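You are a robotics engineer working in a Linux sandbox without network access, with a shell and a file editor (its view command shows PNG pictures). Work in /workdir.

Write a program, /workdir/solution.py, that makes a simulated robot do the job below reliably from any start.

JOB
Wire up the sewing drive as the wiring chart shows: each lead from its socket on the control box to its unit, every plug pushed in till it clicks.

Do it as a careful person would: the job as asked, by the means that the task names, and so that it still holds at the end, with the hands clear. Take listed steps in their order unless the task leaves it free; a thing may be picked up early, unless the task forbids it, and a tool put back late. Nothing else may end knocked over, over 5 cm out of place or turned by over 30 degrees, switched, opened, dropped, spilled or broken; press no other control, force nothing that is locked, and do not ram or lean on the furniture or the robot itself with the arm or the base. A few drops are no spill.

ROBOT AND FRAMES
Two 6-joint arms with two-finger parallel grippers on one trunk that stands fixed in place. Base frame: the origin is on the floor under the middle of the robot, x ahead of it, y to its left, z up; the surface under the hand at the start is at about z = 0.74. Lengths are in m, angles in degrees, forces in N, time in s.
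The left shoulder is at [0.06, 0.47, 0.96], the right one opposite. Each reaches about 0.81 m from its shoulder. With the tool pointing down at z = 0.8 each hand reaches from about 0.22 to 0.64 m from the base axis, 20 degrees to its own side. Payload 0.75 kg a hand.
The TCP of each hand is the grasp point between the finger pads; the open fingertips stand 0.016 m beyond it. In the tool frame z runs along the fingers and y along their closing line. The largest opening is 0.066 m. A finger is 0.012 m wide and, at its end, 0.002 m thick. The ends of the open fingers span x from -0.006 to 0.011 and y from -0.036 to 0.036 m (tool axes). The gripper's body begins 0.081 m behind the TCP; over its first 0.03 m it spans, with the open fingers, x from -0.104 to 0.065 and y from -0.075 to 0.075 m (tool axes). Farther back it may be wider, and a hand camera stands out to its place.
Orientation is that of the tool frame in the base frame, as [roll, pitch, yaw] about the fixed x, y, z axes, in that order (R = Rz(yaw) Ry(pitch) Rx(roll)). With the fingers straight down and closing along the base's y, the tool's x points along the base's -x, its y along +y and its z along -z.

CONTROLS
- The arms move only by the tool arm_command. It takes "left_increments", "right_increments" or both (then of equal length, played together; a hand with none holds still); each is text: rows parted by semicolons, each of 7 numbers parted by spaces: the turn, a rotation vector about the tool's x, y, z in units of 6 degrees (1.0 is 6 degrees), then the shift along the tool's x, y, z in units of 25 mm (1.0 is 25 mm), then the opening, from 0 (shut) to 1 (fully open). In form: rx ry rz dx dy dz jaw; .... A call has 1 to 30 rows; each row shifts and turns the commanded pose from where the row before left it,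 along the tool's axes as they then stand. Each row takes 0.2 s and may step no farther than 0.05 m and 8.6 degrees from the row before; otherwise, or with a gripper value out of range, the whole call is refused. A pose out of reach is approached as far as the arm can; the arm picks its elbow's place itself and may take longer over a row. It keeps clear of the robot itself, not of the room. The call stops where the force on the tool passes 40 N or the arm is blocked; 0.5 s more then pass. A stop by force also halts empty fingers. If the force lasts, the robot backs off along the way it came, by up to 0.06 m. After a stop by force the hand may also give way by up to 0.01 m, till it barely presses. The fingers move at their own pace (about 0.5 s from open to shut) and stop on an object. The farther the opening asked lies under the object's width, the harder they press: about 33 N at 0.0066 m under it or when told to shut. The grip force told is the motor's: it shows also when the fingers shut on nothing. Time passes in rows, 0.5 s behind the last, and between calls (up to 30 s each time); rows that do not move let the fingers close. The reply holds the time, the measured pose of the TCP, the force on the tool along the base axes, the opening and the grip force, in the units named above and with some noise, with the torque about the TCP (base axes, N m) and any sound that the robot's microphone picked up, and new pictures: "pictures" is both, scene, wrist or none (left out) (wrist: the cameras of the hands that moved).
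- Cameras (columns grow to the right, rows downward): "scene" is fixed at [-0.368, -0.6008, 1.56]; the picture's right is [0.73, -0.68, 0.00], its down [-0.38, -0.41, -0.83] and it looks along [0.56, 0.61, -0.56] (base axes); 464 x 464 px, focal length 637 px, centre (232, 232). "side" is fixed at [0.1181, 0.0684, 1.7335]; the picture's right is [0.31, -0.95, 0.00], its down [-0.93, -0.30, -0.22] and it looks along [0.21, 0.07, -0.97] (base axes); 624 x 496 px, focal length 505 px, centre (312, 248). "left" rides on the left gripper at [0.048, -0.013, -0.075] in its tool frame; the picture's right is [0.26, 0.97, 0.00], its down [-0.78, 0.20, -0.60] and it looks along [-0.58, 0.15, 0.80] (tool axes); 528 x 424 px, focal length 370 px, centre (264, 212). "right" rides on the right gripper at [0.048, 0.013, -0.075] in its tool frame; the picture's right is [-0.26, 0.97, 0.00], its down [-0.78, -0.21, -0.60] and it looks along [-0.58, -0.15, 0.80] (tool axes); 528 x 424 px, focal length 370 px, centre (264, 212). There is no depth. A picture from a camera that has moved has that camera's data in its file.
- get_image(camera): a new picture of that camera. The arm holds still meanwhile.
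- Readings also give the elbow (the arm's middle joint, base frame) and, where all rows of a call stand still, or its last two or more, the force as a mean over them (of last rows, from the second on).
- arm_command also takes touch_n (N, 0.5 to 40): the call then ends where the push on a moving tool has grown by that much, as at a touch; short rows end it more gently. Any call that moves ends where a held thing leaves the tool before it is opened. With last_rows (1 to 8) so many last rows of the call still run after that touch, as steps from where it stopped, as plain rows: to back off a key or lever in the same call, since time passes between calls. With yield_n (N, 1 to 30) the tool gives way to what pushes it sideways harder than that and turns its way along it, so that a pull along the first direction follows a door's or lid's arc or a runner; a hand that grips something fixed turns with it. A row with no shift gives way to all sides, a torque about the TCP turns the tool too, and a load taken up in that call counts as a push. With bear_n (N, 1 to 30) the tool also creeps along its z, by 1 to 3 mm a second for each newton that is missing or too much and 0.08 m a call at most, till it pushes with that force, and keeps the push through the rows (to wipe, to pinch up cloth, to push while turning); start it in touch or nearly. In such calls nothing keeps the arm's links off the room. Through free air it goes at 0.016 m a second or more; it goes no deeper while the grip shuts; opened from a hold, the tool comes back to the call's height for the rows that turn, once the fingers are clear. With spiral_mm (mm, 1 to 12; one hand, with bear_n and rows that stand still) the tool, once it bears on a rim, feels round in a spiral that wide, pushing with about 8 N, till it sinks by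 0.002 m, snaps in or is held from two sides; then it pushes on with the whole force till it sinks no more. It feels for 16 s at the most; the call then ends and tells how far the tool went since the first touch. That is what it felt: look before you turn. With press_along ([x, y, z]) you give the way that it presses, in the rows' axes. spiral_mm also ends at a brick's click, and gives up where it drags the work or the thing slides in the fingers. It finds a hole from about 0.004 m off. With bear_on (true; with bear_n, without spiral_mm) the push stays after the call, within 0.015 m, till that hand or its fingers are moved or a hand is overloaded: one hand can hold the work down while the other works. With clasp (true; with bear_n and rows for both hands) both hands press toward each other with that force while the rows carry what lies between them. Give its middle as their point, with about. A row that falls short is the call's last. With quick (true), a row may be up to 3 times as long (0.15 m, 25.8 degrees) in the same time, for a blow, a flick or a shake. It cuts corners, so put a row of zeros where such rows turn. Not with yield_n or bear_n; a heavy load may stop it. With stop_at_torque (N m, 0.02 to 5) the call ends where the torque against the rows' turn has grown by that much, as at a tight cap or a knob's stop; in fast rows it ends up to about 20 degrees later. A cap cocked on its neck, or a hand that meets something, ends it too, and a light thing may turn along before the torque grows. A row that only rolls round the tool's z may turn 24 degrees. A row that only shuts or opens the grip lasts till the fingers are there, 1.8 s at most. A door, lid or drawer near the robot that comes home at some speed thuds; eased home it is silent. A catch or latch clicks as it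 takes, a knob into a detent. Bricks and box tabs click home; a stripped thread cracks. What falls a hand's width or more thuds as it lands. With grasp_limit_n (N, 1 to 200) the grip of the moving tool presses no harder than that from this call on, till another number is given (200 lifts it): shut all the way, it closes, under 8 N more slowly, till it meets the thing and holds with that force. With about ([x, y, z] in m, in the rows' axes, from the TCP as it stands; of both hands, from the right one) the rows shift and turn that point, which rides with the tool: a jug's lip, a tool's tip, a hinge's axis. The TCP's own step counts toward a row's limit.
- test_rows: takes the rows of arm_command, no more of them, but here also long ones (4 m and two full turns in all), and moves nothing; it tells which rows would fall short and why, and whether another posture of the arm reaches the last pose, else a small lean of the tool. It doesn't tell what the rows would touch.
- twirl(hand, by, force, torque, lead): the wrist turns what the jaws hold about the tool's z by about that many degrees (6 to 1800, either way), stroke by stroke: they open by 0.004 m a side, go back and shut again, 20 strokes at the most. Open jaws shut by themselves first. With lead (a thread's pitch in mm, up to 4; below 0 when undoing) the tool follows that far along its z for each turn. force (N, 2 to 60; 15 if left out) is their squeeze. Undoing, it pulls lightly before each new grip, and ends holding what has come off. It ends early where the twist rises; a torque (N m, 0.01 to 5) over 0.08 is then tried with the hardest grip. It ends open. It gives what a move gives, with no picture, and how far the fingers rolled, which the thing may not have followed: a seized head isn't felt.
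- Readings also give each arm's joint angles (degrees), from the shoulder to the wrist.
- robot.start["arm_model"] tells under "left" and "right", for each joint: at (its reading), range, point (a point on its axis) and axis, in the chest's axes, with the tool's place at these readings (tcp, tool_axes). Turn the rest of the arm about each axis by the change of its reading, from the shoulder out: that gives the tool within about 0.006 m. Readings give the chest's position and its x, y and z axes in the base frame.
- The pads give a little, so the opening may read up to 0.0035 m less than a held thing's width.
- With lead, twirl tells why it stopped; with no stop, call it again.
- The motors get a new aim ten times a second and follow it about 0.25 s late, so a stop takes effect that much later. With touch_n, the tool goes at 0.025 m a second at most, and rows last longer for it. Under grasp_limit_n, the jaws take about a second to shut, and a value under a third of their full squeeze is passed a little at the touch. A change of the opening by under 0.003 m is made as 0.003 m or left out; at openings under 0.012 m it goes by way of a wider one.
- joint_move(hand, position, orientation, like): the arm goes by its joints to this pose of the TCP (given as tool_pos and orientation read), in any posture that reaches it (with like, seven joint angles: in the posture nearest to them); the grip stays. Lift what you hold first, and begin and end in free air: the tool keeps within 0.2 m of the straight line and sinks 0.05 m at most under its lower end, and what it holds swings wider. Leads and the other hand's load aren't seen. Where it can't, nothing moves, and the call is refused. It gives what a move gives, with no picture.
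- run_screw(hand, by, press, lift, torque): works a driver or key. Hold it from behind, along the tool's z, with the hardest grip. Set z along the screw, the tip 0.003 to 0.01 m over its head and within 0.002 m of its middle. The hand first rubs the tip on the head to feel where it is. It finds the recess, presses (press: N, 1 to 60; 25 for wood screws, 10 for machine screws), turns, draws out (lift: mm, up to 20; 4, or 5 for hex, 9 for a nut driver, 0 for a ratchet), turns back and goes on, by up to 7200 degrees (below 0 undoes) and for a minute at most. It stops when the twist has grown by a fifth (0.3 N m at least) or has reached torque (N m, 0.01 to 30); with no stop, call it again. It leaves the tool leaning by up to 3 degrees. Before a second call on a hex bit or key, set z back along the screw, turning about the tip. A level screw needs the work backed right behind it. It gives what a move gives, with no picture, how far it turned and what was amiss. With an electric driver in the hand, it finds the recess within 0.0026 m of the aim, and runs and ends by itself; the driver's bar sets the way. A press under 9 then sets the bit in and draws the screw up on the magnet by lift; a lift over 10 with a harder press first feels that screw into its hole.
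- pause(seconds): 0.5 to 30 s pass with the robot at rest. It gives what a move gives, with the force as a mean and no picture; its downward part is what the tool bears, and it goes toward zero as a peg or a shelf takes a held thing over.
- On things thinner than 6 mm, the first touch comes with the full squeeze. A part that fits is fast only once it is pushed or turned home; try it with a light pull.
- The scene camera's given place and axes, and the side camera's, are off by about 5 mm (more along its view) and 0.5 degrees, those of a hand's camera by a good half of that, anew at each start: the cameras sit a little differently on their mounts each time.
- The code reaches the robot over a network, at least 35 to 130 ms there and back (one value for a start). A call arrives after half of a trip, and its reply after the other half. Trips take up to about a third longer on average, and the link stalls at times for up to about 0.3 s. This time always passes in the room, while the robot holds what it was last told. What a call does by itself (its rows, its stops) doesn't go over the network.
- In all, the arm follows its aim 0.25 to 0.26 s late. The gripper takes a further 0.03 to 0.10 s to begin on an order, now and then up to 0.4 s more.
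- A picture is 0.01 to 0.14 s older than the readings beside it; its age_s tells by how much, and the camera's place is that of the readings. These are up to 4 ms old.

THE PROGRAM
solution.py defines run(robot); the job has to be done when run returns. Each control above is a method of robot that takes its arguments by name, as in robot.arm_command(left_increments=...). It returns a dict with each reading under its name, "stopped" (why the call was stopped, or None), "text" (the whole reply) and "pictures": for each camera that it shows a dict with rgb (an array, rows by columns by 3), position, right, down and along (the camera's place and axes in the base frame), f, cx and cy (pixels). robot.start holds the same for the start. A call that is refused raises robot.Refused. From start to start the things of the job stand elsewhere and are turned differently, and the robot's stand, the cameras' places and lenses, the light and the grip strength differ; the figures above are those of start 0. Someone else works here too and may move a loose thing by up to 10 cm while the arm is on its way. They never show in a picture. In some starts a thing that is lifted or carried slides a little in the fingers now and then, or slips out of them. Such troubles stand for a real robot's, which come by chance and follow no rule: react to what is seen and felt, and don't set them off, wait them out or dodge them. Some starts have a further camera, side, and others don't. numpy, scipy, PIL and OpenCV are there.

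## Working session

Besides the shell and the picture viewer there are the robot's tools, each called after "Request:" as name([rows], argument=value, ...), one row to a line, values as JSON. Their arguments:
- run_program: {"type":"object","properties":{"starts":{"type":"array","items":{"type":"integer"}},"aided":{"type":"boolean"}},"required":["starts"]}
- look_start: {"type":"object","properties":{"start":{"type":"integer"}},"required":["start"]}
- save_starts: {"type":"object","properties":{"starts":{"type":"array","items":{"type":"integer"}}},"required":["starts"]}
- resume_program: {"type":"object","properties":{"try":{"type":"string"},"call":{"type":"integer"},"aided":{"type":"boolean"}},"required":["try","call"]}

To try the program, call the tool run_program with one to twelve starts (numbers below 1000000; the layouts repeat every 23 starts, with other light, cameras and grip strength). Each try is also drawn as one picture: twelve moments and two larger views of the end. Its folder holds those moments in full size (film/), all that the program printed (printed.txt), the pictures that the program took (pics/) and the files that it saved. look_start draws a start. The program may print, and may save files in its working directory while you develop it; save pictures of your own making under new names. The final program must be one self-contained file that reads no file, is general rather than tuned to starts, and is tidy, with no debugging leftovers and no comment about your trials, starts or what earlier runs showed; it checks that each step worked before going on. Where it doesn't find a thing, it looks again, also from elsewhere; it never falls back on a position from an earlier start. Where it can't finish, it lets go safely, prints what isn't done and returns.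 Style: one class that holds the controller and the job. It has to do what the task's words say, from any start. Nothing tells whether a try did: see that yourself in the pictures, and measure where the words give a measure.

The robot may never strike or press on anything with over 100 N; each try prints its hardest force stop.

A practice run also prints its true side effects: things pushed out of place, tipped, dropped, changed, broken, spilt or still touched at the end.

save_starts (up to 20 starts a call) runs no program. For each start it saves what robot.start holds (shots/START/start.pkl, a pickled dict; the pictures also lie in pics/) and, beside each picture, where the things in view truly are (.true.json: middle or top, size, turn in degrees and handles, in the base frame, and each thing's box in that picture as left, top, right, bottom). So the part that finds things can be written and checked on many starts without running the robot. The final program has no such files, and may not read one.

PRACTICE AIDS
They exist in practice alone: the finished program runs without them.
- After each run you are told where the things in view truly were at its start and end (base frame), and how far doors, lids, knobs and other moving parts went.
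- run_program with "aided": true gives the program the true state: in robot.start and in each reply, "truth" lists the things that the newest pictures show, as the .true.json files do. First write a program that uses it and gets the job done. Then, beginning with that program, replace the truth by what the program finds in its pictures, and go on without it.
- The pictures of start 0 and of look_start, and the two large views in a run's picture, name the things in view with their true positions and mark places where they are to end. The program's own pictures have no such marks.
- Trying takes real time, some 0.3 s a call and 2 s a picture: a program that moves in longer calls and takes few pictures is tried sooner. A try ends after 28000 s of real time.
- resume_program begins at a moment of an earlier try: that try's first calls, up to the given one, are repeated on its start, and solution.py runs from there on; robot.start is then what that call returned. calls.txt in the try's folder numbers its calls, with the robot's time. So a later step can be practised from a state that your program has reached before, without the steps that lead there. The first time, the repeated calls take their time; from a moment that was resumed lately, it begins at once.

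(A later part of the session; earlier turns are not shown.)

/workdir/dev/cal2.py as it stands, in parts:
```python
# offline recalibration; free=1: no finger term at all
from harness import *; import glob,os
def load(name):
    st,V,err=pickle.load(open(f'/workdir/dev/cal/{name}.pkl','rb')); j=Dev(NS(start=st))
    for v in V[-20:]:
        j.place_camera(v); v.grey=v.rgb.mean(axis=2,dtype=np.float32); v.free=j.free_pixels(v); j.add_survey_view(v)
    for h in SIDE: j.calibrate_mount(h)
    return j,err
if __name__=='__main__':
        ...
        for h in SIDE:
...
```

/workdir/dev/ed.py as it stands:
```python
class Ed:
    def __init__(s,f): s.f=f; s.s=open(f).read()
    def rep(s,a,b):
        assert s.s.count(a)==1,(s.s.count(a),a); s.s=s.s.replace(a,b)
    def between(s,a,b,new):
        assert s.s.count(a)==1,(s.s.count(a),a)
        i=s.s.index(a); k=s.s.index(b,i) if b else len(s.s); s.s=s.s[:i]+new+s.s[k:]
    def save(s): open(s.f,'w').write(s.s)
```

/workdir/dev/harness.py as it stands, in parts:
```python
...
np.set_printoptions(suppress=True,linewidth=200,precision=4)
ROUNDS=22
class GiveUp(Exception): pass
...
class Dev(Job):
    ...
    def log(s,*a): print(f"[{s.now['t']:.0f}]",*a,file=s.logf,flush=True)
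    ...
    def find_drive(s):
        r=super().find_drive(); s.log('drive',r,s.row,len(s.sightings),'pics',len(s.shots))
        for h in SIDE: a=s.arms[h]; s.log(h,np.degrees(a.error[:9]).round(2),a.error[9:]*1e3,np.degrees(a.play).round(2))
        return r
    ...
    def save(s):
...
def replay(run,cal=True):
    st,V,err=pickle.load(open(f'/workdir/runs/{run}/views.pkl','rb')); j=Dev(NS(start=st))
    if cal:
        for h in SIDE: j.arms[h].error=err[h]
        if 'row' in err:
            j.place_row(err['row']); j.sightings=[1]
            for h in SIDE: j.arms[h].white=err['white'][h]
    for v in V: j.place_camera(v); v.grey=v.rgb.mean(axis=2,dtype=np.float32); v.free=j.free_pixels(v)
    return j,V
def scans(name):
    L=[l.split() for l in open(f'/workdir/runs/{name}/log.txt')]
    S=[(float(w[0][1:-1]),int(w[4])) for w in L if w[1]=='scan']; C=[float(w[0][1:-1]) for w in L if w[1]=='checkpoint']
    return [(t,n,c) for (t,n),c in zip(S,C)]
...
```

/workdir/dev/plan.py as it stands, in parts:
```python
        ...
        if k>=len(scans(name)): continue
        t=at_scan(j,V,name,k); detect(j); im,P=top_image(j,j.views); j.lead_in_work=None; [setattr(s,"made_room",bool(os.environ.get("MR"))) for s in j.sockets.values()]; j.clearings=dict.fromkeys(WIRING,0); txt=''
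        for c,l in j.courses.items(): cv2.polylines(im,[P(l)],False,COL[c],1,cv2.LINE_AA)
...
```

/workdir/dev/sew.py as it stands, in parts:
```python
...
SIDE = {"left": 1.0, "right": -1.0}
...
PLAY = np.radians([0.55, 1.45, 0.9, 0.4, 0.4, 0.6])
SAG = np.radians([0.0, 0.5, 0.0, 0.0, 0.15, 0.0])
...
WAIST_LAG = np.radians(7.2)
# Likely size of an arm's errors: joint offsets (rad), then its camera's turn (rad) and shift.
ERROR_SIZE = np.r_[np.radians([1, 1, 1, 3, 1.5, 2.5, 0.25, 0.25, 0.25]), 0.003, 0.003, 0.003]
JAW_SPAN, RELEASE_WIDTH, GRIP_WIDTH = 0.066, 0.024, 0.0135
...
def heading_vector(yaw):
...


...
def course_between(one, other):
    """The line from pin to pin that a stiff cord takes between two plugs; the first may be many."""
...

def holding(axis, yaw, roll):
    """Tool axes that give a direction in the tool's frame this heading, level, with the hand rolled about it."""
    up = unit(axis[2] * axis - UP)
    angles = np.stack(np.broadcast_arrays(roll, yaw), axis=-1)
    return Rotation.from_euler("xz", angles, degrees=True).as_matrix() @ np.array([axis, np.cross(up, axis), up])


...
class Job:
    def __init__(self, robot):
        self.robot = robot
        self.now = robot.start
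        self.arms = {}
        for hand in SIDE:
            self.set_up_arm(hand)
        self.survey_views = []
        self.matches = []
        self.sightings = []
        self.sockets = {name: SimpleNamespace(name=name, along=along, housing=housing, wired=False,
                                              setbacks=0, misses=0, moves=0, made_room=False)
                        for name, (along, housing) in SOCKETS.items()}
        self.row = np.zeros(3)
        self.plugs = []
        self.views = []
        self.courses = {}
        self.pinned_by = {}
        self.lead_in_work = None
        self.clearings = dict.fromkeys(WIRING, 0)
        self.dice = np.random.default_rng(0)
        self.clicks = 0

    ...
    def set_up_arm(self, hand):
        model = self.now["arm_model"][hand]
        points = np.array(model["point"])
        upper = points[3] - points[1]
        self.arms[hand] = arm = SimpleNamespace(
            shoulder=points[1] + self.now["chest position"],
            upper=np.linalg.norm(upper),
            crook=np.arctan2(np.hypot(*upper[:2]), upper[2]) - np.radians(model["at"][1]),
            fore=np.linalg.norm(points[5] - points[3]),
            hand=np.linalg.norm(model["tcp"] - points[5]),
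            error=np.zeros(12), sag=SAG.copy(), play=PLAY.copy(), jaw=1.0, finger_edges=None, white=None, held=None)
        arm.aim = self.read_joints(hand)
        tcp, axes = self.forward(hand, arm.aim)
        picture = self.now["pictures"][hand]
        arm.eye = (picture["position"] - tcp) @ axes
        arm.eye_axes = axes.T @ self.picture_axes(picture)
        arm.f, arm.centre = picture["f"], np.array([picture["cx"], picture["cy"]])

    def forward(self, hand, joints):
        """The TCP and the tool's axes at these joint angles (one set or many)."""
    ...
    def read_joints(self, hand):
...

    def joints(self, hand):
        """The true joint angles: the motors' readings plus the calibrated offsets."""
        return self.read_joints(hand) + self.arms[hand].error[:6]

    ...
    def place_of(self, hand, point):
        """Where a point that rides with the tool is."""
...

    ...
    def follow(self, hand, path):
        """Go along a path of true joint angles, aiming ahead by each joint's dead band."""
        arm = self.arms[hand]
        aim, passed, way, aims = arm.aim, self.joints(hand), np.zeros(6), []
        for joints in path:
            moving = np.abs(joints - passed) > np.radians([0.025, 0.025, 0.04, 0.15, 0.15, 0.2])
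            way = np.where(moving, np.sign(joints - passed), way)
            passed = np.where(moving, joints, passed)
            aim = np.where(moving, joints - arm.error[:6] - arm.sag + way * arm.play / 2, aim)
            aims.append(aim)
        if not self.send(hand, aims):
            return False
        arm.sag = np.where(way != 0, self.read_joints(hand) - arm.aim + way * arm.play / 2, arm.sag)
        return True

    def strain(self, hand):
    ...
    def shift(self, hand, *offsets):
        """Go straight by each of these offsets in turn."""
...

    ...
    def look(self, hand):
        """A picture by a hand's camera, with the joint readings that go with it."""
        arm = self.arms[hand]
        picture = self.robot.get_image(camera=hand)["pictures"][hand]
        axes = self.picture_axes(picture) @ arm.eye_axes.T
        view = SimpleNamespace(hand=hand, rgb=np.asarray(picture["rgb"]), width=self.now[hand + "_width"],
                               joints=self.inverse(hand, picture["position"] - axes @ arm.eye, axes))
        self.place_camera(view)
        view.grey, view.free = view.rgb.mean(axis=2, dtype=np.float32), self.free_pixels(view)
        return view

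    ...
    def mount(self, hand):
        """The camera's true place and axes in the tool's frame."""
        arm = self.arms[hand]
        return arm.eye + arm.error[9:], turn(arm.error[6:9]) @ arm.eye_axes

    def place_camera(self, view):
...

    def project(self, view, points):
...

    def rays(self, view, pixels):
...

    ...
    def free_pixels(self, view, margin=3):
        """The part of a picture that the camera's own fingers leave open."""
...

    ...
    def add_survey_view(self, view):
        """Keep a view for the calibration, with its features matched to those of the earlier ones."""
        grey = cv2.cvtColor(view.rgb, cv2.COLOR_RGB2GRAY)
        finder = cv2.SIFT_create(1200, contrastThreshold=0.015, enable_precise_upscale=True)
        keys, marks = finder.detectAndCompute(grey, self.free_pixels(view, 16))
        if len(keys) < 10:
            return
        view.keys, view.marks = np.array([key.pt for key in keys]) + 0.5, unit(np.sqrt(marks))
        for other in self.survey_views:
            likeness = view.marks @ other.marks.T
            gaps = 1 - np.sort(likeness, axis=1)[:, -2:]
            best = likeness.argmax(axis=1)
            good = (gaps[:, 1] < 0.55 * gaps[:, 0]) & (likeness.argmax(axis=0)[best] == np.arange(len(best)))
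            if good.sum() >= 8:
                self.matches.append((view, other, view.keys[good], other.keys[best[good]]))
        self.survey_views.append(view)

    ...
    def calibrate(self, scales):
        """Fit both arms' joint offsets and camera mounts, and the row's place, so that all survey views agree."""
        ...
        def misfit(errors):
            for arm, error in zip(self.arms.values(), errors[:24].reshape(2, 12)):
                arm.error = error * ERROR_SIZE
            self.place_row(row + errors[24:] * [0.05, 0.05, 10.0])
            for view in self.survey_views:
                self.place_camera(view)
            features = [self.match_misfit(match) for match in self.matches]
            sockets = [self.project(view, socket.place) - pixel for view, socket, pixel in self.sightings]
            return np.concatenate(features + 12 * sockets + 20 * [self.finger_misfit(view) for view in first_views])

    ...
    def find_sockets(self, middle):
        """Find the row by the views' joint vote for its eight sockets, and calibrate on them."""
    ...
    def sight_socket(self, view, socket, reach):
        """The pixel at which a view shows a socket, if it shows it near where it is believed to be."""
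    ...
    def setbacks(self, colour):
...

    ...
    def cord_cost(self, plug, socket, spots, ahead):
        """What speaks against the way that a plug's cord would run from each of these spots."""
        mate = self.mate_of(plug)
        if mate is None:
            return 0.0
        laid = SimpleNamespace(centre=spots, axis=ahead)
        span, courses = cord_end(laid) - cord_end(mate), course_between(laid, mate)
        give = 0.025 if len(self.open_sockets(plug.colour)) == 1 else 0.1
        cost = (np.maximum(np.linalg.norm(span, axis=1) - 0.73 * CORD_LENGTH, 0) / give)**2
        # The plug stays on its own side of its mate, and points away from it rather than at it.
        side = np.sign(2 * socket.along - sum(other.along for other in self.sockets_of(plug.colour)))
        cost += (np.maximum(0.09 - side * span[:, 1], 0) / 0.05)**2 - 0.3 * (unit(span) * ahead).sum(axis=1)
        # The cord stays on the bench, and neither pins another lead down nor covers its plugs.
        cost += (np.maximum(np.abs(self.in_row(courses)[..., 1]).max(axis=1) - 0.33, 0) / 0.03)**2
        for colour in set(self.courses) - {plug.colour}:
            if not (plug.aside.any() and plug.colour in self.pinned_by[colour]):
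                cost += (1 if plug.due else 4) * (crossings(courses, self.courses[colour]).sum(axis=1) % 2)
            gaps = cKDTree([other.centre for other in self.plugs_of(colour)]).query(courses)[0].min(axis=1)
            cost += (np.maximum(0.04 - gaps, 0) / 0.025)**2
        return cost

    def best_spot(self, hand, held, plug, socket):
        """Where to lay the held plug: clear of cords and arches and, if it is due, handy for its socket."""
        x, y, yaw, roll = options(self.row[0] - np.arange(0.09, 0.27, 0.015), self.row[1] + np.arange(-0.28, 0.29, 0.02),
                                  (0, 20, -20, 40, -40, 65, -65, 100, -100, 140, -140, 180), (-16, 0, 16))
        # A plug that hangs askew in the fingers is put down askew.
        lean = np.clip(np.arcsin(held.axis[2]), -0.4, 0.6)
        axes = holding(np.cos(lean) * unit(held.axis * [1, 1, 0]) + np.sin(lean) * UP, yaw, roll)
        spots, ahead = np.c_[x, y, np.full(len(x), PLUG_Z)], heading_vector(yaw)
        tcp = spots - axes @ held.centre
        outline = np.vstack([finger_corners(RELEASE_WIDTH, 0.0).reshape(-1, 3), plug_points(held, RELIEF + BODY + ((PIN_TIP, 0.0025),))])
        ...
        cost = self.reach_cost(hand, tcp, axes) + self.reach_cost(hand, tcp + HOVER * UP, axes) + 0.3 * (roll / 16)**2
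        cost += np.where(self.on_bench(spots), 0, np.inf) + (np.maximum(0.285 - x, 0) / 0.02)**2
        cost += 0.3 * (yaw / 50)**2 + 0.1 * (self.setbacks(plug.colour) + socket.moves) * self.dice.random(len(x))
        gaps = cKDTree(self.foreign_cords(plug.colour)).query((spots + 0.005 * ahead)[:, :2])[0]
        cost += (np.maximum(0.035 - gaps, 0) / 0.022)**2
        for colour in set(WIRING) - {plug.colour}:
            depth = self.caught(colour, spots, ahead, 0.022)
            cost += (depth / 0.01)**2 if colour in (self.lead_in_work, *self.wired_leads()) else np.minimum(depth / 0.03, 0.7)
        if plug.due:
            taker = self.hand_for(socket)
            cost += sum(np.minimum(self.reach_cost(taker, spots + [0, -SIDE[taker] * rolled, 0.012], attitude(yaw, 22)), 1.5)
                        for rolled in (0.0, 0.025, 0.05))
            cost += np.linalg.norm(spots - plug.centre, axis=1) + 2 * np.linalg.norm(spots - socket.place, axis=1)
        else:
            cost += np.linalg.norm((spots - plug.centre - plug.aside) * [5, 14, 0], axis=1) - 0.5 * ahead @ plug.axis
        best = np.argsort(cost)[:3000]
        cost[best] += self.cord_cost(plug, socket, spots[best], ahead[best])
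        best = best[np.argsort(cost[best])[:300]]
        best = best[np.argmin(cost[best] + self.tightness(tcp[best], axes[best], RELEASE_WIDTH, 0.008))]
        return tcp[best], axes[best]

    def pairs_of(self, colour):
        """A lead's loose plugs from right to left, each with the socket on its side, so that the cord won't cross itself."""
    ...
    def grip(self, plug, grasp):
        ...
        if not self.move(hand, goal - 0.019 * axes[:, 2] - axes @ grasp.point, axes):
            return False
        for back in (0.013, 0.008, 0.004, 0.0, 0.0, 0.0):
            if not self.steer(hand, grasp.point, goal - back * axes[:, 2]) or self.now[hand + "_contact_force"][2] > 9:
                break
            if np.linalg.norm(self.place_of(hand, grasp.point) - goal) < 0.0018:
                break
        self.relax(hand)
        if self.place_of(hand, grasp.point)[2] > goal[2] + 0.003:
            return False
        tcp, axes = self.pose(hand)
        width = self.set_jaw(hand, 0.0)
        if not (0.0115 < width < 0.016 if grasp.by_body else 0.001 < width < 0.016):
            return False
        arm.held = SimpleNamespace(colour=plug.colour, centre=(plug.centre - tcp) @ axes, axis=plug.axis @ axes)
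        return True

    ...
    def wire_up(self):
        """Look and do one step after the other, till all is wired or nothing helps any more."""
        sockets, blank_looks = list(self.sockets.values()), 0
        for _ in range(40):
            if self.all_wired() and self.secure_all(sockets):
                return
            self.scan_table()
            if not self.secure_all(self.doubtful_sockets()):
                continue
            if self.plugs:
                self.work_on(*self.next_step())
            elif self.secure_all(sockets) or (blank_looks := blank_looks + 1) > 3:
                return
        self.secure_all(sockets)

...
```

```bash
cd /workdir/dev; time (python3 cal3.py 033_start30,033_start22,030_start11,032_start15,033_start44 way way+grav way+tcp way+links way+grav+tcp > /tmp/c0.txt & python3 cal3.py 030_start3,033_start19,032_start0,033_start29,032_start18 way way+grav way+tcp way+links way+grav+tcp > /tmp/c1.txt; wait); cat /tmp/c0.txt /tmp/c1.txt | sed 's/  */ /g' | cut -c1-260
```

```text
033_start30
 way inl 2749 sock 0.34 fing 0.14 row [554.4 2.3 0.5] [-0.19 -0.25 -0.38 -0.3 -0.56 -0.72] [-0.07 -0. -0.26 -0.24 -0.37 -0.27]
 way+grav inl 2853 sock 0.31 fing 0.13 row [552.4 4.4 0.6] [-0.04 -0.2 -0.31 -0.18 -0.28 -0.34 0. -0.05 -0. 1.49 0.53 -1.79] [-0.08 0.02 -0.24 -0.22 -0.31 -0.1 0. -0.26 -0.43 0.59 0.29 -1.97]
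 way+tcp inl 3031 sock 0.31 fing 0.13 row [552.9 3.9 0.5] [-0.08 -0.18 -0.16 -0.48 -0.47 -0.13 0.12 0.71 1.04] [-0.11 -0.01 -0.19 -0.29 -0.31 -0.33 0.06 0.01 0.35]
 way+links inl 2859 sock 0.38 fing 0.13 row [554.9 2.2 0.3] [-0.13 -0.25 -0.41 -0.21 -0.6 -0.62 0.59 -0.16 -0.05] [-0.09 -0. -0.25 -0.34 -0.37 -0.17 -0.74 0.47 0.32]
 way+grav+tcp inl 3188 sock 0.22 fing 0.13 row [552.6 4.2 0.4] [-0.08 -0.18 -0.15 -0.33 -0.49 -0.11 0. -0.08 0.32 0.73 -0.11 -0.94 0.03 0.73 0.76] [-0.04 0.01 -0.31 -0.15 -0.31 -0.09 0. -0.21 -1.22 0.8 0.16 -2.03 0.06 0.25 -0.3 ]
033_start22
 way inl 2338 sock 0.28 fing 0.12 row [549.7 109. 0.9] [ 0.02 -0.07 -0.13 -0.27 -0.38 -0.44] [-0.09 0.41 0.43 0.06 -0.24 -0.65]
 way+grav inl 2491 sock 0.20 fing 0.12 row [547.5 108.7 1.1] [ 0.04 -0.09 -0.17 -0.3 -0.26 -0.18 0. 0.09 -1.01 0.74 0.55 -1.6 ] [-0.07 -0. -0.01 -0.04 -0.2 -0.56 0. 0.24 0.39 0.44 0.23 -0.2 ]
 way+tcp inl 2503 sock 0.28 fing 0.12 row [549.6 109.7 0.9] [-0.03 -0.04 -0.09 -0.31 -0.36 -0.33 0.1 0.28 0.09] [-0.07 0.19 0.09 -0.1 -0.41 -0.47 -0.09 -0.21 0.48]
 way+links inl 2378 sock 0.26 fing 0.12 row [548.3 108.4 0.9] [-0.04 -0.07 -0.18 -0.24 -0.35 -0.58 -0.63 0.18 -0.55] [-0.06 -0. -0.06 -0.07 -0.27 -0.56 0.16 -0.31 -0.04]
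 way+grav+tcp inl 2512 sock 0.22 fing 0.12 row [548.5 109.7 1.1] [ 0.02 -0.05 -0.11 -0.28 -0.29 -0.17 0. -0.02 -0.5 0.68 0.24 -1.3 0.05 0.18 0.1 ] [-0.06 -0.02 -0.13 -0.11 -0.49 -0.33 0. 0.22 0.33 0.1 -0.3 -0.83 -0.19 -0.26 0.48]
030_start11
 way inl 2262 sock 0.32 fing 0.13 row [492.8 -95.2 0.5] [ 0.03 -0.1 -0.26 -0.21 -0.32 -0.08] [ 0.06 -0.06 -0.05 0.09 -0. 0.19]
 way+grav inl 2441 sock 0.24 fing 0.13 row [491.9 -94.9 0.4] [ 0.06 -0.05 -0.16 -0.05 -0.33 0.26 0. -0.3 1.37 0.07 -0.64 -1.73] [ 0.03 -0.06 -0.09 -0. 0.23 0.15 0. 0. -0.4 0.11 1.02 -0.72]
 way+tcp inl 2341 sock 0.23 fing 0.12 row [492.6 -94.6 0.6] [ 0.05 -0.1 -0.25 -0.17 -0.25 0.09 0.29 -0.06 0.22] [ 0.01 -0.01 0.08 -0.03 -0.01 0.1 -0.2 -0.21 0.68]
 way+links inl 2367 sock 0.24 fing 0.12 row [491.5 -93.3 0.7] [ 0.04 -0.07 -0.21 -0.21 -0.28 -0.06 -0.45 -0.35 0.52] [ 0.01 -0.03 -0.06 0. -0.01 0.15 -0.93 0.43 0.01]
 way+grav+tcp inl 2452 sock 0.20 fing 0.12 row [491.4 -94.6 0.3] [ 0.07 0.01 -0.14 -0.05 -0.27 0.25 0. -0.32 1.62 0.38 -0.04 -1.62 0.06 0.02 0.47] [-0.02 -0.01 -0.09 -0.19 0.56 0.17 0. 0. -0.12 -0.07 2.41 -0.08 0.18 -0.01 0.56]
032_start15
 way inl 2252 sock 0.37 fing 0.14 row [499. -50.9 0.2] [ 0.06 0.06 0.06 -0.05 -0.05 -0.25] [ 0.12 -0.17 -0.04 0.03 -0.04 0.07]
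 way+grav inl 2538 sock 0.19 fing 0.15 row [497.4 -50.6 -0.2] [ 0.08 0.07 0.1 0.09 -0.03 -0.19 0. -0.1 1.03 0.57 -0.2 0.29] [ 0.04 -0.06 -0.14 -0.21 0.67 -0.12 0. 0.05 -0.61 0.97 2.98 -0.92]
 way+tcp inl 2404 sock 0.21 fing 0.14 row [499.6 -49.4 0.3] [ 0.06 0.05 0.05 -0.03 0.05 -0.06 0.31 -0.04 -0.02] [ 0.01 -0.1 0.1 -0.2 -0.08 -0.28 -0.42 -0.45 0.63]
 way+links inl 2320 sock 0.31 fing 0.14 row [498.2 -48.6 0.2] [ 0.07 0.05 0.12 -0.03 -0.01 -0.19 -0.24 -0.59 0.25] [ 0.05 -0.17 -0.15 -0.01 -0.02 -0.05 -0.8 0.59 -0.5 ]
 way+grav+tcp inl 2536 sock 0.18 fing 0.15 row [497.1 -50.6 -0.2] [ 0.05 0.05 0.07 -0.03 0.02 -0.08 0. 0.04 0.23 -0.28 -0.24 -0.05 0.22 0. -0.34] [ 0.01 -0.02 -0.1 -0.29 0.81 -0.1 0. 0.05 -0.26 0.92 3.5 -0.56 0.11 -0.06 0.32]
033_start44
 way inl 2957 sock 0.37 fing 0.13 row [497. 98.5 -0.3] [ 0.02 -0.02 -0. -0.13 -0.03 -0.12] [-0.06 -0.16 -0.28 -0.04 -0.29 -0.1 ]
 way+grav inl 3034 sock 0.21 fing 0.13 row [497.9 98.6 -0.6] [ 0.02 -0.02 -0.02 -0.02 -0.19 -0.2 0. 0.14 1.22 0.53 0.01 0.05] [-0.02 -0.07 -0.09 -0.32 -0.18 0.12 0. 0.21 -0.63 -1.36 -0.56 -0.57]
 way+tcp inl 3017 sock 0.30 fing 0.13 row [496.5 99.1 -0.3] [ 0. 0. 0.05 -0.3 0. -0.14 -0.16 0.27 -0.15] [ 0.02 -0.19 -0.3 -0.16 -0.32 -0.1 -0.27 0.09 0.26]
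 way+links inl 3023 sock 0.24 fing 0.13 row [497.2 98.1 -0.6] [ 0.03 -0.06 -0.04 -0.18 -0.24 -0.11 0.03 -1.24 -0.09] [-0.04 -0.21 -0.24 -0.18 -0.16 0.02 0.14 -0.41 0.51]
 way+grav+tcp inl 3083 sock 0.21 fing 0.13 row [498. 99.2 -0.5] [ 0.01 0.01 0.02 -0.07 -0.18 -0.27 0. 0.07 1.06 0.65 -0.23 0.12 -0.1 0.14 -0.22] [ 0.02 -0.09 -0.1 -0.23 -0.14 0.03 0. 0.14 0.11 -0.47 -0.11 -0.12 -0.19 0.12 0.47]
030_start3
 way inl 2906 sock 0.35 fing 0.13 row [450.7 1.7 0.3] [-0.31 -0.09 0.01 -0.17 -0.19 -1. ] [-0.03 -0.09 -0.24 -0.14 -0.38 -0.24]
 way+grav inl 3065 sock 0.20 fing 0.12 row [448.3 1.2 0.3] [-0.29 -0.13 0.08 0.01 -0.69 -0.52 0. -0.36 -0.44 -0.24 -2. -1.56] [ 0.05 -0.01 -0.24 -0.14 -0.26 -0.12 0. -0.1 -0.49 0.41 0.29 -0.46]
 way+tcp inl 3187 sock 0.20 fing 0.12 row [448.9 2.3 0.5] [-0.2 -0.17 -0.07 -0.04 -0.15 -0.49 0.59 -0.46 -0.13] [-0.05 -0.02 -0.04 -0.2 -0.43 -0.25 -0.34 -0.28 0.94]
 way+links inl 3039 sock 0.33 fing 0.11 row [449.3 2.1 0.4] [-0.27 -0.11 0.16 -0.16 -0.23 -0.68 0.49 0.06 1.2 ] [-0.02 -0.01 -0.22 -0.11 -0.28 -0.32 -0.17 0.59 -0.17]
 way+grav+tcp inl 3187 sock 0.16 fing 0.12 row [447.3 2.2 0.4] [-0.16 -0.08 -0.02 -0.14 0.01 -0.21 0. -0.46 0.45 0.2 0.04 -1.54 0.68 -0.24 -0.41] [ 0.01 -0.01 -0.06 -0.16 -0.39 -0.1 0. -0.1 -0.3 0.69 -0.01 -0.81 -0.35 -0.21 0.79]
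033_start19
 way inl 2574 sock 0.30 fing 0.13 row [497.2 -99.4 0.2] [-0.05 0.06 0.07 0.24 0.11 0.1 ] [ 0.05 -0.1 -0.1 -0.12 -0.05 0.25]
 way+grav inl 2626 sock 0.23 fing 0.13 row [497.1 -99.1 0.3] [-0.04 0.05 0.02 0.13 0.09 0.02 0. 0.12 0.29 -0.3 0.14 0.6 ] [ 0.05 -0.11 -0.07 -0.17 0.08 0.17 0. 0.13 0.53 0.08 0.61 -0.43]
 way+tcp inl 2650 sock 0.22 fing 0.13 row [497.2 -99.4 0.3] [-0.02 0.05 0.07 0.11 0.05 -0.11 -0.27 -0.04 -0.36] [ 0. -0.09 -0.07 -0.16 -0.06 -0.1 -0.3 -0.09 -0.32]
 way+links inl 2646 sock 0.25 fing 0.13 row [497.1 -99.2 0.2] [-0.03 0.03 0.02 0.18 0.07 0.12 0.22 -0.31 -0.18] [ 0.04 -0.12 -0.09 -0.11 -0.05 0.13 -0.17 -0.31 -0.29]
 way+grav+tcp inl 2690 sock 0.16 fing 0.13 row [498. -99.3 0.3] [-0.01 0.02 0.03 0.19 -0.1 -0.19 0. -0.03 0.79 0.72 -0.12 0.32 -0.39 -0.06 0.01] [ 0.02 -0.11 -0.09 -0.17 -0.19 -0.03 0. 0.11 0.19 0.19 -0.06 -0.79 -0.35 -0.1 -0.06]
032_start0
 way inl 2560 sock 0.29 fing 0.19 row [499.4 104.6 0.6] [ 0.05 0.02 0.06 -0.2 -0.03 0.26] [ 0.03 -0.06 -0.1 -0.14 -0.06 0.01]
 way+grav inl 2645 sock 0.15 fing 0.19 row [500.5 104.3 0.3] [ 0.03 0.05 0.08 -0.23 -0.02 0.34 0. -0.32 1.02 -0.28 0.31 0.08] [ 0.02 -0.11 -0.15 -0.37 -0.05 -0.01 0. 0.08 -0.96 -1.17 -0.01 -0.08]
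 way+tcp inl 2695 sock 0.11 fing 0.19 row [501.4 103.5 0.4] [ 0.05 0.01 -0.1 -0.05 -0.21 0.12 -0.26 -0.49 0.28] [ 0.02 -0.03 -0.08 -0.11 -0.16 -0.03 -0.19 -0.06 0.35]
 way+links inl 2591 sock 0.15 fing 0.19 row [499.8 105. 0.5] [ 0.13 0.02 0.05 -0.19 -0.12 0.59 0.23 0.13 0.68] [ 0.02 -0.07 -0.14 -0.12 -0.07 -0.01 -0.01 0.28 0.12]
 way+grav+tcp inl 2736 sock 0.08 fing 0.19 row [501.4 103.7 0.4] [ 0.04 0.04 -0.05 -0.07 -0.11 0.14 0. -0.21 0.65 0.41 0.4 -0.19 -0.24 -0.43 0.2 ] [ 0.02 -0.05 -0.1 -0.18 -0.12 -0. 0. 0.01 -0.06 -0.36 0.06 -0.09 -0.16 -0.06 0.33]
033_start29
 way inl 2668 sock 0.40 fing 0.12 row [493.8 -50. 0.2] [ 0.1 0.03 0.03 -0.08 0.03 0.13] [-0.03 0.01 -0.01 -0.08 -0.06 -0.02]
 way+grav inl 2882 sock 0.25 fing 0.11 row [492.1 -51.9 -0.1] [-0. -0.01 0.02 -0.33 0.08 -0.12 0. 0.28 -0.23 -1.52 0.25 0.59] [-0.03 -0.02 0.05 -0.12 0.32 -0.19 0. 0.24 -0.19 0.57 1.18 0.04]
 way+tcp inl 2892 sock 0.30 fing 0.12 row [492.8 -51. 0.2] [ 0.07 0.01 -0.01 -0.05 0.03 -0.08 -0.18 -0.18 -0.39] [-0.05 -0.02 0.02 -0.05 0.03 -0.28 -0.18 -0.11 -0.67]
 way+links inl 2874 sock 0.37 fing 0.11 row [493.2 -51.4 0.2] [ 0.07 0.01 0.02 -0.12 0.03 0.12 0.16 0.09 -0.21] [-0. -0.02 0. 0.02 0.08 -0.15 0.31 0.07 -0.81]
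 way+grav+tcp inl 2924 sock 0.20 fing 0.11 row [491.6 -51.7 0. ] [ 0.05 -0.04 -0.02 -0.19 -0.11 -0.08 0. 0.29 -0.98 -0.93 -0.54 -0.29 -0.2 -0.15 -0.68] [-0.03 -0.01 0.06 -0.14 0.27 -0.19 0. 0.25 -0.28 0.67 1.03 -0.22 -0.12 -0.1 -0.09]
032_start18
 way inl 3686 sock 0.16 fing 0.12 row [504.1 100.6 -0.1] [-0.1 0. -0.12 -0.02 -0.2 -0.45] [ 0.02 0.01 -0.05 -0.05 -0.07 -0.1 ]
 way+grav inl 3786 sock 0.14 fing 0.12 row [502.7 101.2 0.1] [ 0.02 -0.04 -0.16 0.18 -0.55 -0.08 0. 0.05 -1.29 0.72 -1.27 -0.7 ] [ 0.03 0.07 0.03 -0.02 -0.04 -0.12 0. 0.12 -0.22 -0.06 0.1 0.05]
 way+tcp inl 3811 sock 0.10 fing 0.12 row [502.7 102. 0. ] [-0.02 0.02 -0.1 0.02 -0.08 -0.08 0.47 0.13 0. ] [ 0.02 0.01 -0.04 -0.04 -0.06 -0.08 0.07 0.01 0.12]
 way+links inl 3684 sock 0.14 fing 0.12 row [504.1 100.8 0. ] [-0.11 0.01 -0.11 -0.04 -0.18 -0.44 -0.16 0.17 0.12] [ 0.02 0.04 -0.01 -0.01 -0.07 -0.11 0.13 -0.06 -0.02]
 way+grav+tcp inl 3813 sock 0.09 fing 0.12 row [502.1 102. 0.1] [-0.02 0.02 -0.09 0.03 -0.03 -0.09 0. 0.05 -0.28 0.37 0.17 0.18 0.45 0.11 0.1 ] [ 0.03 0.03 -0. -0.1 -0.03 -0.13 0. 0.12 -0.27 -0.32 0.07 0.18 0.07 0.02 0.05]
real	3m13.031s
user	6m20.009s
sys	0m2.286s
```

```bash
cd /workdir/dev; python3 - <<'E'
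from ed import Ed
e=Ed('sew.py')
e.rep('''# Likely size of an arm's errors: joint offsets (rad), then its camera's turn (rad) and shift.
ERROR_SIZE = np.r_[np.radians([1, 1, 1, 3, 1.5, 2.5, 0.25, 0.25, 0.25]), 0.003, 0.003, 0.003]''',
'''# Likely size of an arm's errors: the joints' offsets, its camera's turn and shift, and the gears' backlash.
ERROR_SIZE = np.r_[np.radians([1, 1, 1, 3, 1.5, 2.5]), [np.radians(0.25)] * 3, [0.003] * 3, [np.radians(0.12)] * 6]
OFFSETS, EYE_TURN, EYE_SHIFT, BACKLASH = slice(0, 6), slice(6, 9), slice(9, 12), slice(12, 18)''')
e.rep("error=np.zeros(12), sag=SAG.copy(), play=PLAY.copy(), jaw=1.0, finger_edges=None, white=None, held=None)",
"error=np.zeros_like(ERROR_SIZE), sag=SAG.copy(), play=PLAY.copy(), way=np.zeros(6),\n            jaw=1.0, finger_edges=None, white=None, held=None)")
e.s=e.s.replace("error[:6]","error[OFFSETS]").replace("error[9:]","error[EYE_SHIFT]").replace("error[6:9]","error[EYE_TURN]")
e.rep('''        arm.sag = np.where(way != 0, self.read_joints(hand) - arm.aim + way * arm.play / 2, arm.sag)
''','''        arm.sag = np.where(way != 0, self.read_joints(hand) - arm.aim + way * arm.play / 2, arm.sag)
        arm.way = np.where(way != 0, way, arm.way)
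''')
e.rep('''width=self.now[hand + "_width"],
                               joints=''','''width=self.now[hand + "_width"], way=0.0,
                               joints=''')
e.rep('''        view.tcp, view.tool = self.forward(view.hand, view.joints + self.arms[view.hand].error[OFFSETS])
''','''        error = self.arms[view.hand].error
        view.tcp, view.tool = self.forward(view.hand, view.joints + error[OFFSETS] - view.way * error[BACKLASH])
''')
e.rep('''        """Keep a view for the calibration, with its features matched to those of the earlier ones."""
''','''        """Keep a view for the calibration, with the way that each joint came and its features' matches."""
        view.way = self.arms[view.hand].way
''')
e.rep("errors[:24].reshape(2, 12)","errors[:-3].reshape(2, -1)")
e.rep("errors[24:]","errors[-3:]")
e.save()
e=Ed('harness.py')
e.rep("        for h in SIDE: j.arms[h].error=err[h]\n","        for h in SIDE: j.arms[h].error=np.r_[err[h],np.zeros(18-len(err[h]))]\n")
e.rep("    for v in V: j.place_camera(v);","    for v in V: v.way=getattr(v,'way',0.); j.place_camera(v);")
e.rep("a.error[9:]*1e3,np.degrees(a.play).round(2))","(a.error[9:12]*1e3).round(1),np.degrees(a.error[12:]).round(2),np.degrees(a.play).round(2))")
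e.rep("s.row,len(s.sightings),'pics'","s.row,len(s.sightings),'%.2f'%np.median([np.linalg.norm(s.project(v,k.place)-p) for v,k,p in s.sightings] or 0),'pics'")
e.save()
e=Ed('cal2.py')
e.rep("    for v in V[-20:]:\n        j.place_camera(v);","    last={}\n    for v in V[-20:]:\n        j.arms[v.hand].way=np.sign(v.joints-last.get(v.hand,v.joints)); last[v.hand]=v.joints; v.way=0.\n        j.place_camera(v);")
e.s=e.s.replace('error[9:]','error[9:12]')
e.save()
E
cat > cal4.py <<'E'
# held-out test: socket misses (mm) in line-up views, old against new calibration
from cal2 import *
for name in sys.argv[1].split(','):
    j,err=load(name); j.calibrate((15.,5.,2.,.8)); j.find_sockets(np.r_[err['row'][:2],.785]+[.005,.005,0]); s=np.array([j.project(v,k.place)-p for v,k,p in j.sightings])
    V=pickle.load(open(f'/workdir/runs/{name}/views.pkl','rb'))[1]; old=[]; new=[]
    for l in open(f'/workdir/runs/{name}/log.txt'):
        w=l.split()
        if w[1]=='WORK': k=l.split('-> ')[1].split(' [')[0]
        if w[1]=='held' and w[2]!='LOST': n=int(w[-1])
        if w[1]=='hole' and w[2][0]=='[':
            v=V[n]; v.way=0.; j.place_camera(v); v.grey=v.rgb.mean(axis=2,dtype=np.float32); v.free=j.free_pixels(v); K=j.sockets[k]; p=j.sight_socket(v,K,.004)
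            if p is None: continue
            r=j.rays(v,p); i=heading_vector(j.row[2]); new.append((v.eye+r*((K.place-v.eye)@i)/(r@i)-K.place)*1e3); old.append([float(x) for x in l[l.index('hole [')+6:l.index('] roll')].split()])
    old,new=np.array(old)[:,1:],np.array(new)[:,1:]; f=lambda a:f'mean {a.mean(0).round(1)} rms {np.sqrt((a**2).mean(0)).round(1)}'
    print(name,len(new),'sock %.2f'%np.median(np.linalg.norm(s,axis=1)),'old',f(old),'new',f(new),flush=True); del V,j
E
time (python3 cal4.py 033_start30,033_start22,030_start11,032_start15,033_start44,033_start28 > /tmp/c0.txt & python3 cal4.py 030_start3,033_start19,032_start0,033_start29,032_start18,033_start31 > /tmp/c1.txt; wait); cat /tmp/c0.txt /tmp/c1.txt
```

```text
033_start30 4 sock 0.33 old mean [ 0.3 -0.2] rms [0.5 0.3] new mean [-0.1 -0.6] rms [0.2 0.7]
033_start22 6 sock 0.29 old mean [-0.2  0.2] rms [0.3 0.2] new mean [-0.4 -0.2] rms [0.5 0.2]
030_start11 8 sock 0.31 old mean [0.2 0.3] rms [0.4 0.6] new mean [0.4 0. ] rms [0.5 0.5]
032_start15 5 sock 0.34 old mean [-0.   0.6] rms [0.2 0.7] new mean [ 0.4 -0.1] rms [0.4 0.4]
033_start44 8 sock 0.37 old mean [-0.  -0.2] rms [0.2 0.4] new mean [ 0.  -0.2] rms [0.2 0.3]
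033_start28 6 sock 0.31 old mean [ 0.1 -0. ] rms [0.1 0.2] new mean [ 0.1 -0.1] rms [0.2 0.3]
030_start3 8 sock 0.33 old mean [0.1 0.4] rms [0.2 0.6] new mean [0.6 0.2] rms [0.9 0.5]
033_start19 3 sock 0.30 old mean [-0.  -0.1] rms [0.1 0.3] new mean [-0.  -0.5] rms [0.3 0.5]
032_start0 4 sock 0.31 old mean [ 0.2 -0.1] rms [0.2 0.2] new mean [0.4 0.3] rms [0.4 0.3]
033_start29 8 sock 0.39 old mean [ 0.1 -0. ] rms [0.2 0.3] new mean [ 0.  -0.3] rms [0.3 0.4]
032_start18 8 sock 0.17 old mean [-0.1  0.1] rms [0.2 0.2] new mean [-0.1  0.2] rms [0.2 0.2]
033_start31 7 sock 0.36 old mean [-0.1  0.1] rms [0.3 0.1] new mean [-0.3 -0. ] rms [0.5 0.2]
real	2m19.521s
user	4m33.057s
sys	0m1.340s
```

```bash
cd /workdir/dev; python3 - <<'E'
import glob,re,numpy as np
R=[]
for d in sorted(glob.glob('/workdir/runs/03[023]*')):
    cur=None
    for l in open(d+'/log.txt'):
        w=l.split()
        if w[1]=='WORK': k=l.split('-> ')[1][:2]; cur=None
        if w[1]=='grip' and w[2]=='True' and w[4]=='direct': cur=dict(run=d[-11:],t=w[0],k=k,h=w[3],lean=float(w[w.index('lean')+1]),along=float(w[w.index('along')+1]),depth=float(w[w.index('depth')+1]),yaw=float(w[w.index('yaw')+1]),held=[],pos=[])
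        if cur and w[1]=='held' and w[2]!='LOST': cur['held'].append(float(w[w.index('lean')+1])); cur['pos'].append(re.search(r'\[(.*?)\] lean',l[7:])[1].split())
        if cur and w[1]=='hole': cur['res']=w[2][:4]; R.append(cur); cur=None
print(len(R),sum(r['res']=='UNSE' for r in R))
for r in R:
    if r['res']=='None' or abs(r['held'][-1]-r['lean'])>4: print(*r.values())
import collections
print(collections.Counter((r['k'],r['lean']//3*3) for r in R).most_common(40))
print(np.percentile([r['held'][-1]-r['lean'] for r in R],[5,25,50,75,95]))
print(collections.Counter(r['k'] for r in R if r['res']=='UNSE'))
E
```

```text
189 32
/030_start3 [286] B  left 21.0 0.0 5.7 -45.0 [20.8, 16.6, 16.5] [['9.2', '-0.7', '9.8'], ['9.5', '-0.8', '10.3'], ['9.4', '-0.8', '10.4']] [
/030_start3 [595] TR left 22.0 0.0 5.9 72.0 [5.4] [['6.5', '-1.1', '10.9']] None
/032_start0 [234] B  left 18.0 0.0 5.7 -44.0 [17.6, 13.2] [['6.8', '-1.3', '10.6'], ['7.', '-1.4', '11.']] None
032_start13 [717] FO right 21.0 0.0 5.4 -60.0 [14.4, 10.6, 10.6] [['4.9', '-1.1', '12.1'], ['4.9', '-0.9', '12.7'], ['4.9', '-0.9', '12.7']] [-0.
032_start15 [345] B  right 17.0 3.0 4.3 -60.0 [23.2, 22.9] [['8.7', '-0.9', '10.3'], ['8.7', '-0.9', '10.']] [-0.
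032_start15 [839] C  right 25.0 0.0 5.4 12.0 [20.7, 20.4] [['4.7', '-1.', '12.5'], ['4.6', '-1.', '12.5']] [
032_start18 [1342] FO right 21.0 0.0 5.4 -60.0 [20.1, 17.4, 16.8] [['3.', '-0.3', '12.6'], ['3.6', '-0.1', '12.5'], ['3.2', '-0.2', '13.2']] [
033_start19 [676] FO right 21.0 0.0 5.4 -51.0 [21.0, -1.8] [['6.1', '-0.9', '10.1'], ['6.7', '-0.7', '12.7']] None
033_start24 [524] FO right 20.0 0.0 5.4 -48.0 [24.4, 25.1] [['3.8', '-0.3', '11.8'], ['4.1', '-0.1', '11.6']] [-0.
033_start27 [223] C  left 21.0 0.0 4.4 -9.0 [20.1, -20.7] [['6.1', '0.7', '11.5'], ['6.7', '0.6', '16.7']] None
033_start27 [411] B  left 18.0 0.0 4.4 -88.0 [17.3, 13.7, 13.7] [['5.5', '0.6', '11.7'], ['5.7', '0.6', '12.'], ['5.6', '0.6', '12.']] [-0.
033_start28 [501] TR left 21.0 0.0 5.7 56.0 [22.7, 3.7] [['4.3', '-0.9', '10.5'], ['4.5', '-0.9', '12.3']] None
033_start28 [821] B  left 18.0 0.0 4.5 -48.0 [9.5] [['7.8', '-1.', '12.9']] None
033_start28 [1566] D  right 20.0 0.0 4.6 21.0 [23.9, 24.2] [['5.8', '-0.2', '10.'], ['6.2', '-0.2', '9.2']] [0.
[(('FO', 21.0), 20), (('TR', 21.0), 17), (('B ', 18.0), 16), (('LA', 21.0), 14), (('C ', 18.0), 13), (('D ', 21.0), 12), (('A ', 21.0), 11), (('MO', 21.0), 11), (('MO', 18.0), 9), (('A ', 18.0), 8), (('TR', 18.0), 7), (('C ', 21.0), 7), (('B ', 21.0), 6), (('D ', 18.0), 6), (('LA', 18.0), 4), (('MO', 24.0), 3), (('LA', 24.0), 3), (('FO', 18.0), 3), (('D ', 24.0), 3), (('C ', 24.0), 2), (('B ', 15.0), 2), (('A ', 27.0), 2), (('D ', 15.0), 1), (('C ', 30.0), 1), (('LA', 27.0), 1), (('A ', 15.0), 1), (('TR', 24.0), 1), (('LA', 30.0), 1), (('A ', 24.0), 1), (('C ', 27.0), 1), (('B ', 24.0), 1), (('D ', 27.0), 1)]
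[-4.26 -1.1  -0.3   0.6   1.76]
Counter({'LA': 6, 'FO': 5, 'D ': 5, 'TR': 5, 'MO': 4, 'C ': 4, 'A ': 3})
```

```bash
cd /workdir/dev; python3 - <<'E'
from sew import *
P=lambda x,y,a:SimpleNamespace(centre=np.array([x,y,.747]),axis=heading_vector(a))
def bend(c):
    s=np.diff(c[...,:2]@[1,1j],axis=-1); return np.degrees(np.abs(np.angle(s[...,1:]/s[...,:-1])).max(-1))
for n,a,b in [('U.10',P(.4,0,0),P(.4,.1,0)),('U.07',P(.4,0,0),P(.4,.07,0)),('U.14',P(.4,0,0),P(.4,.14,0)),('bad28',P(.284,-.18,-21),P(.476,-.25,0)),('28 settled',P(.29,-.18,30),P(.476,-.25,0)),
  ('clear',P(.284,.018,0),P(.45,-.06,9)),('y30',P(.34,.1,20),P(.534,-.015,0)),('arch',P(.48,0,0),P(.48,.18,0)),('14',P(.39,.06,-100),P(.48,.3,0)),('half',P(.285,.119,0),P(.478,.25,0)),('s16',P(.302,.23,20),P(.445,.33,-3)),('s18',P(.308,.1,-20),P(.418,.227,-10))]:
    print(n,bend(course_between(a,b)).round())
E
```

```text
U.10 36.0
U.07 54.0
U.14 24.0
bad28 97.0
28 settled 56.0
clear 52.0
y30 43.0
arch 17.0
14 70.0
half 45.0
s16 54.0
s18 28.0
```

```bash
cd /workdir/dev; python3 - <<'E'
from ed import Ed
e=Ed('sew.py')
e.rep('''def holding(axis, yaw, roll):''','''def sharpest_bend(lines):
    """The largest angle (degrees) between two pieces in a row of each line, seen from above."""
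    pieces = np.diff(lines[..., :2] @ [1, 1j])
    return np.abs(np.angle(pieces[..., 1:] * np.conj(pieces[..., :-1]), deg=True)).max(axis=-1)


def holding(axis, yaw, roll):''')
e.rep('''        # The plug stays on its own side of its mate,''','''        # A cord that is bent too sharply springs open.
        cost += (np.maximum(sharpest_bend(courses) - 55, 0) / 25)**2
        # The plug stays on its own side of its mate,''')
e.rep("moves=0, made_room=False)","moves=0, made_room=False, spots=[])")
e.rep('''        if plug.due:
            taker =''','''        cost += sum((0.3 if plug.due else 1.2) * np.exp(-((spots - used)**2).sum(axis=1) / 0.05**2) for used in socket.spots)
        if plug.due:
            taker =''')
e.rep('''        return tcp[best], axes[best]

    def pairs_of''','''        socket.spots.append(spots[best])
        return tcp[best], axes[best]

    def pairs_of''')
e.rep('''"""Where to lay the held plug: clear of cords and arches and, if it is due, handy for its socket."""''','''"""A new place to lay the held plug: clear of cords and arches and, if it is due, handy for its socket."""''')
e.rep("if self.place_of(hand, grasp.point)[2] > goal[2] + 0.003:","if self.place_of(hand, grasp.point)[2] > goal[2] + 0.003 + 0.001 * min(self.setbacks(plug.colour), 3):")
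e.rep("for _ in range(40):","for _ in range(60):")
e.save()
E
sed -i 's/^ROUNDS=22/ROUNDS=30/' harness.py; sed -i 's/\[setattr(s,"made_room",bool(os.environ.get("MR"))) for s in j.sockets.values()\]/[vars(s).update(made_room=bool(os.environ.get("MR")),spots=[]) for s in j.sockets.values()]/' plan.py; python3 plan.py 3 033s28:1,2,3,11 033s30:9 032s14:2 033s44:2 032s17:0 033s22:6
```

```text
(no output)
```

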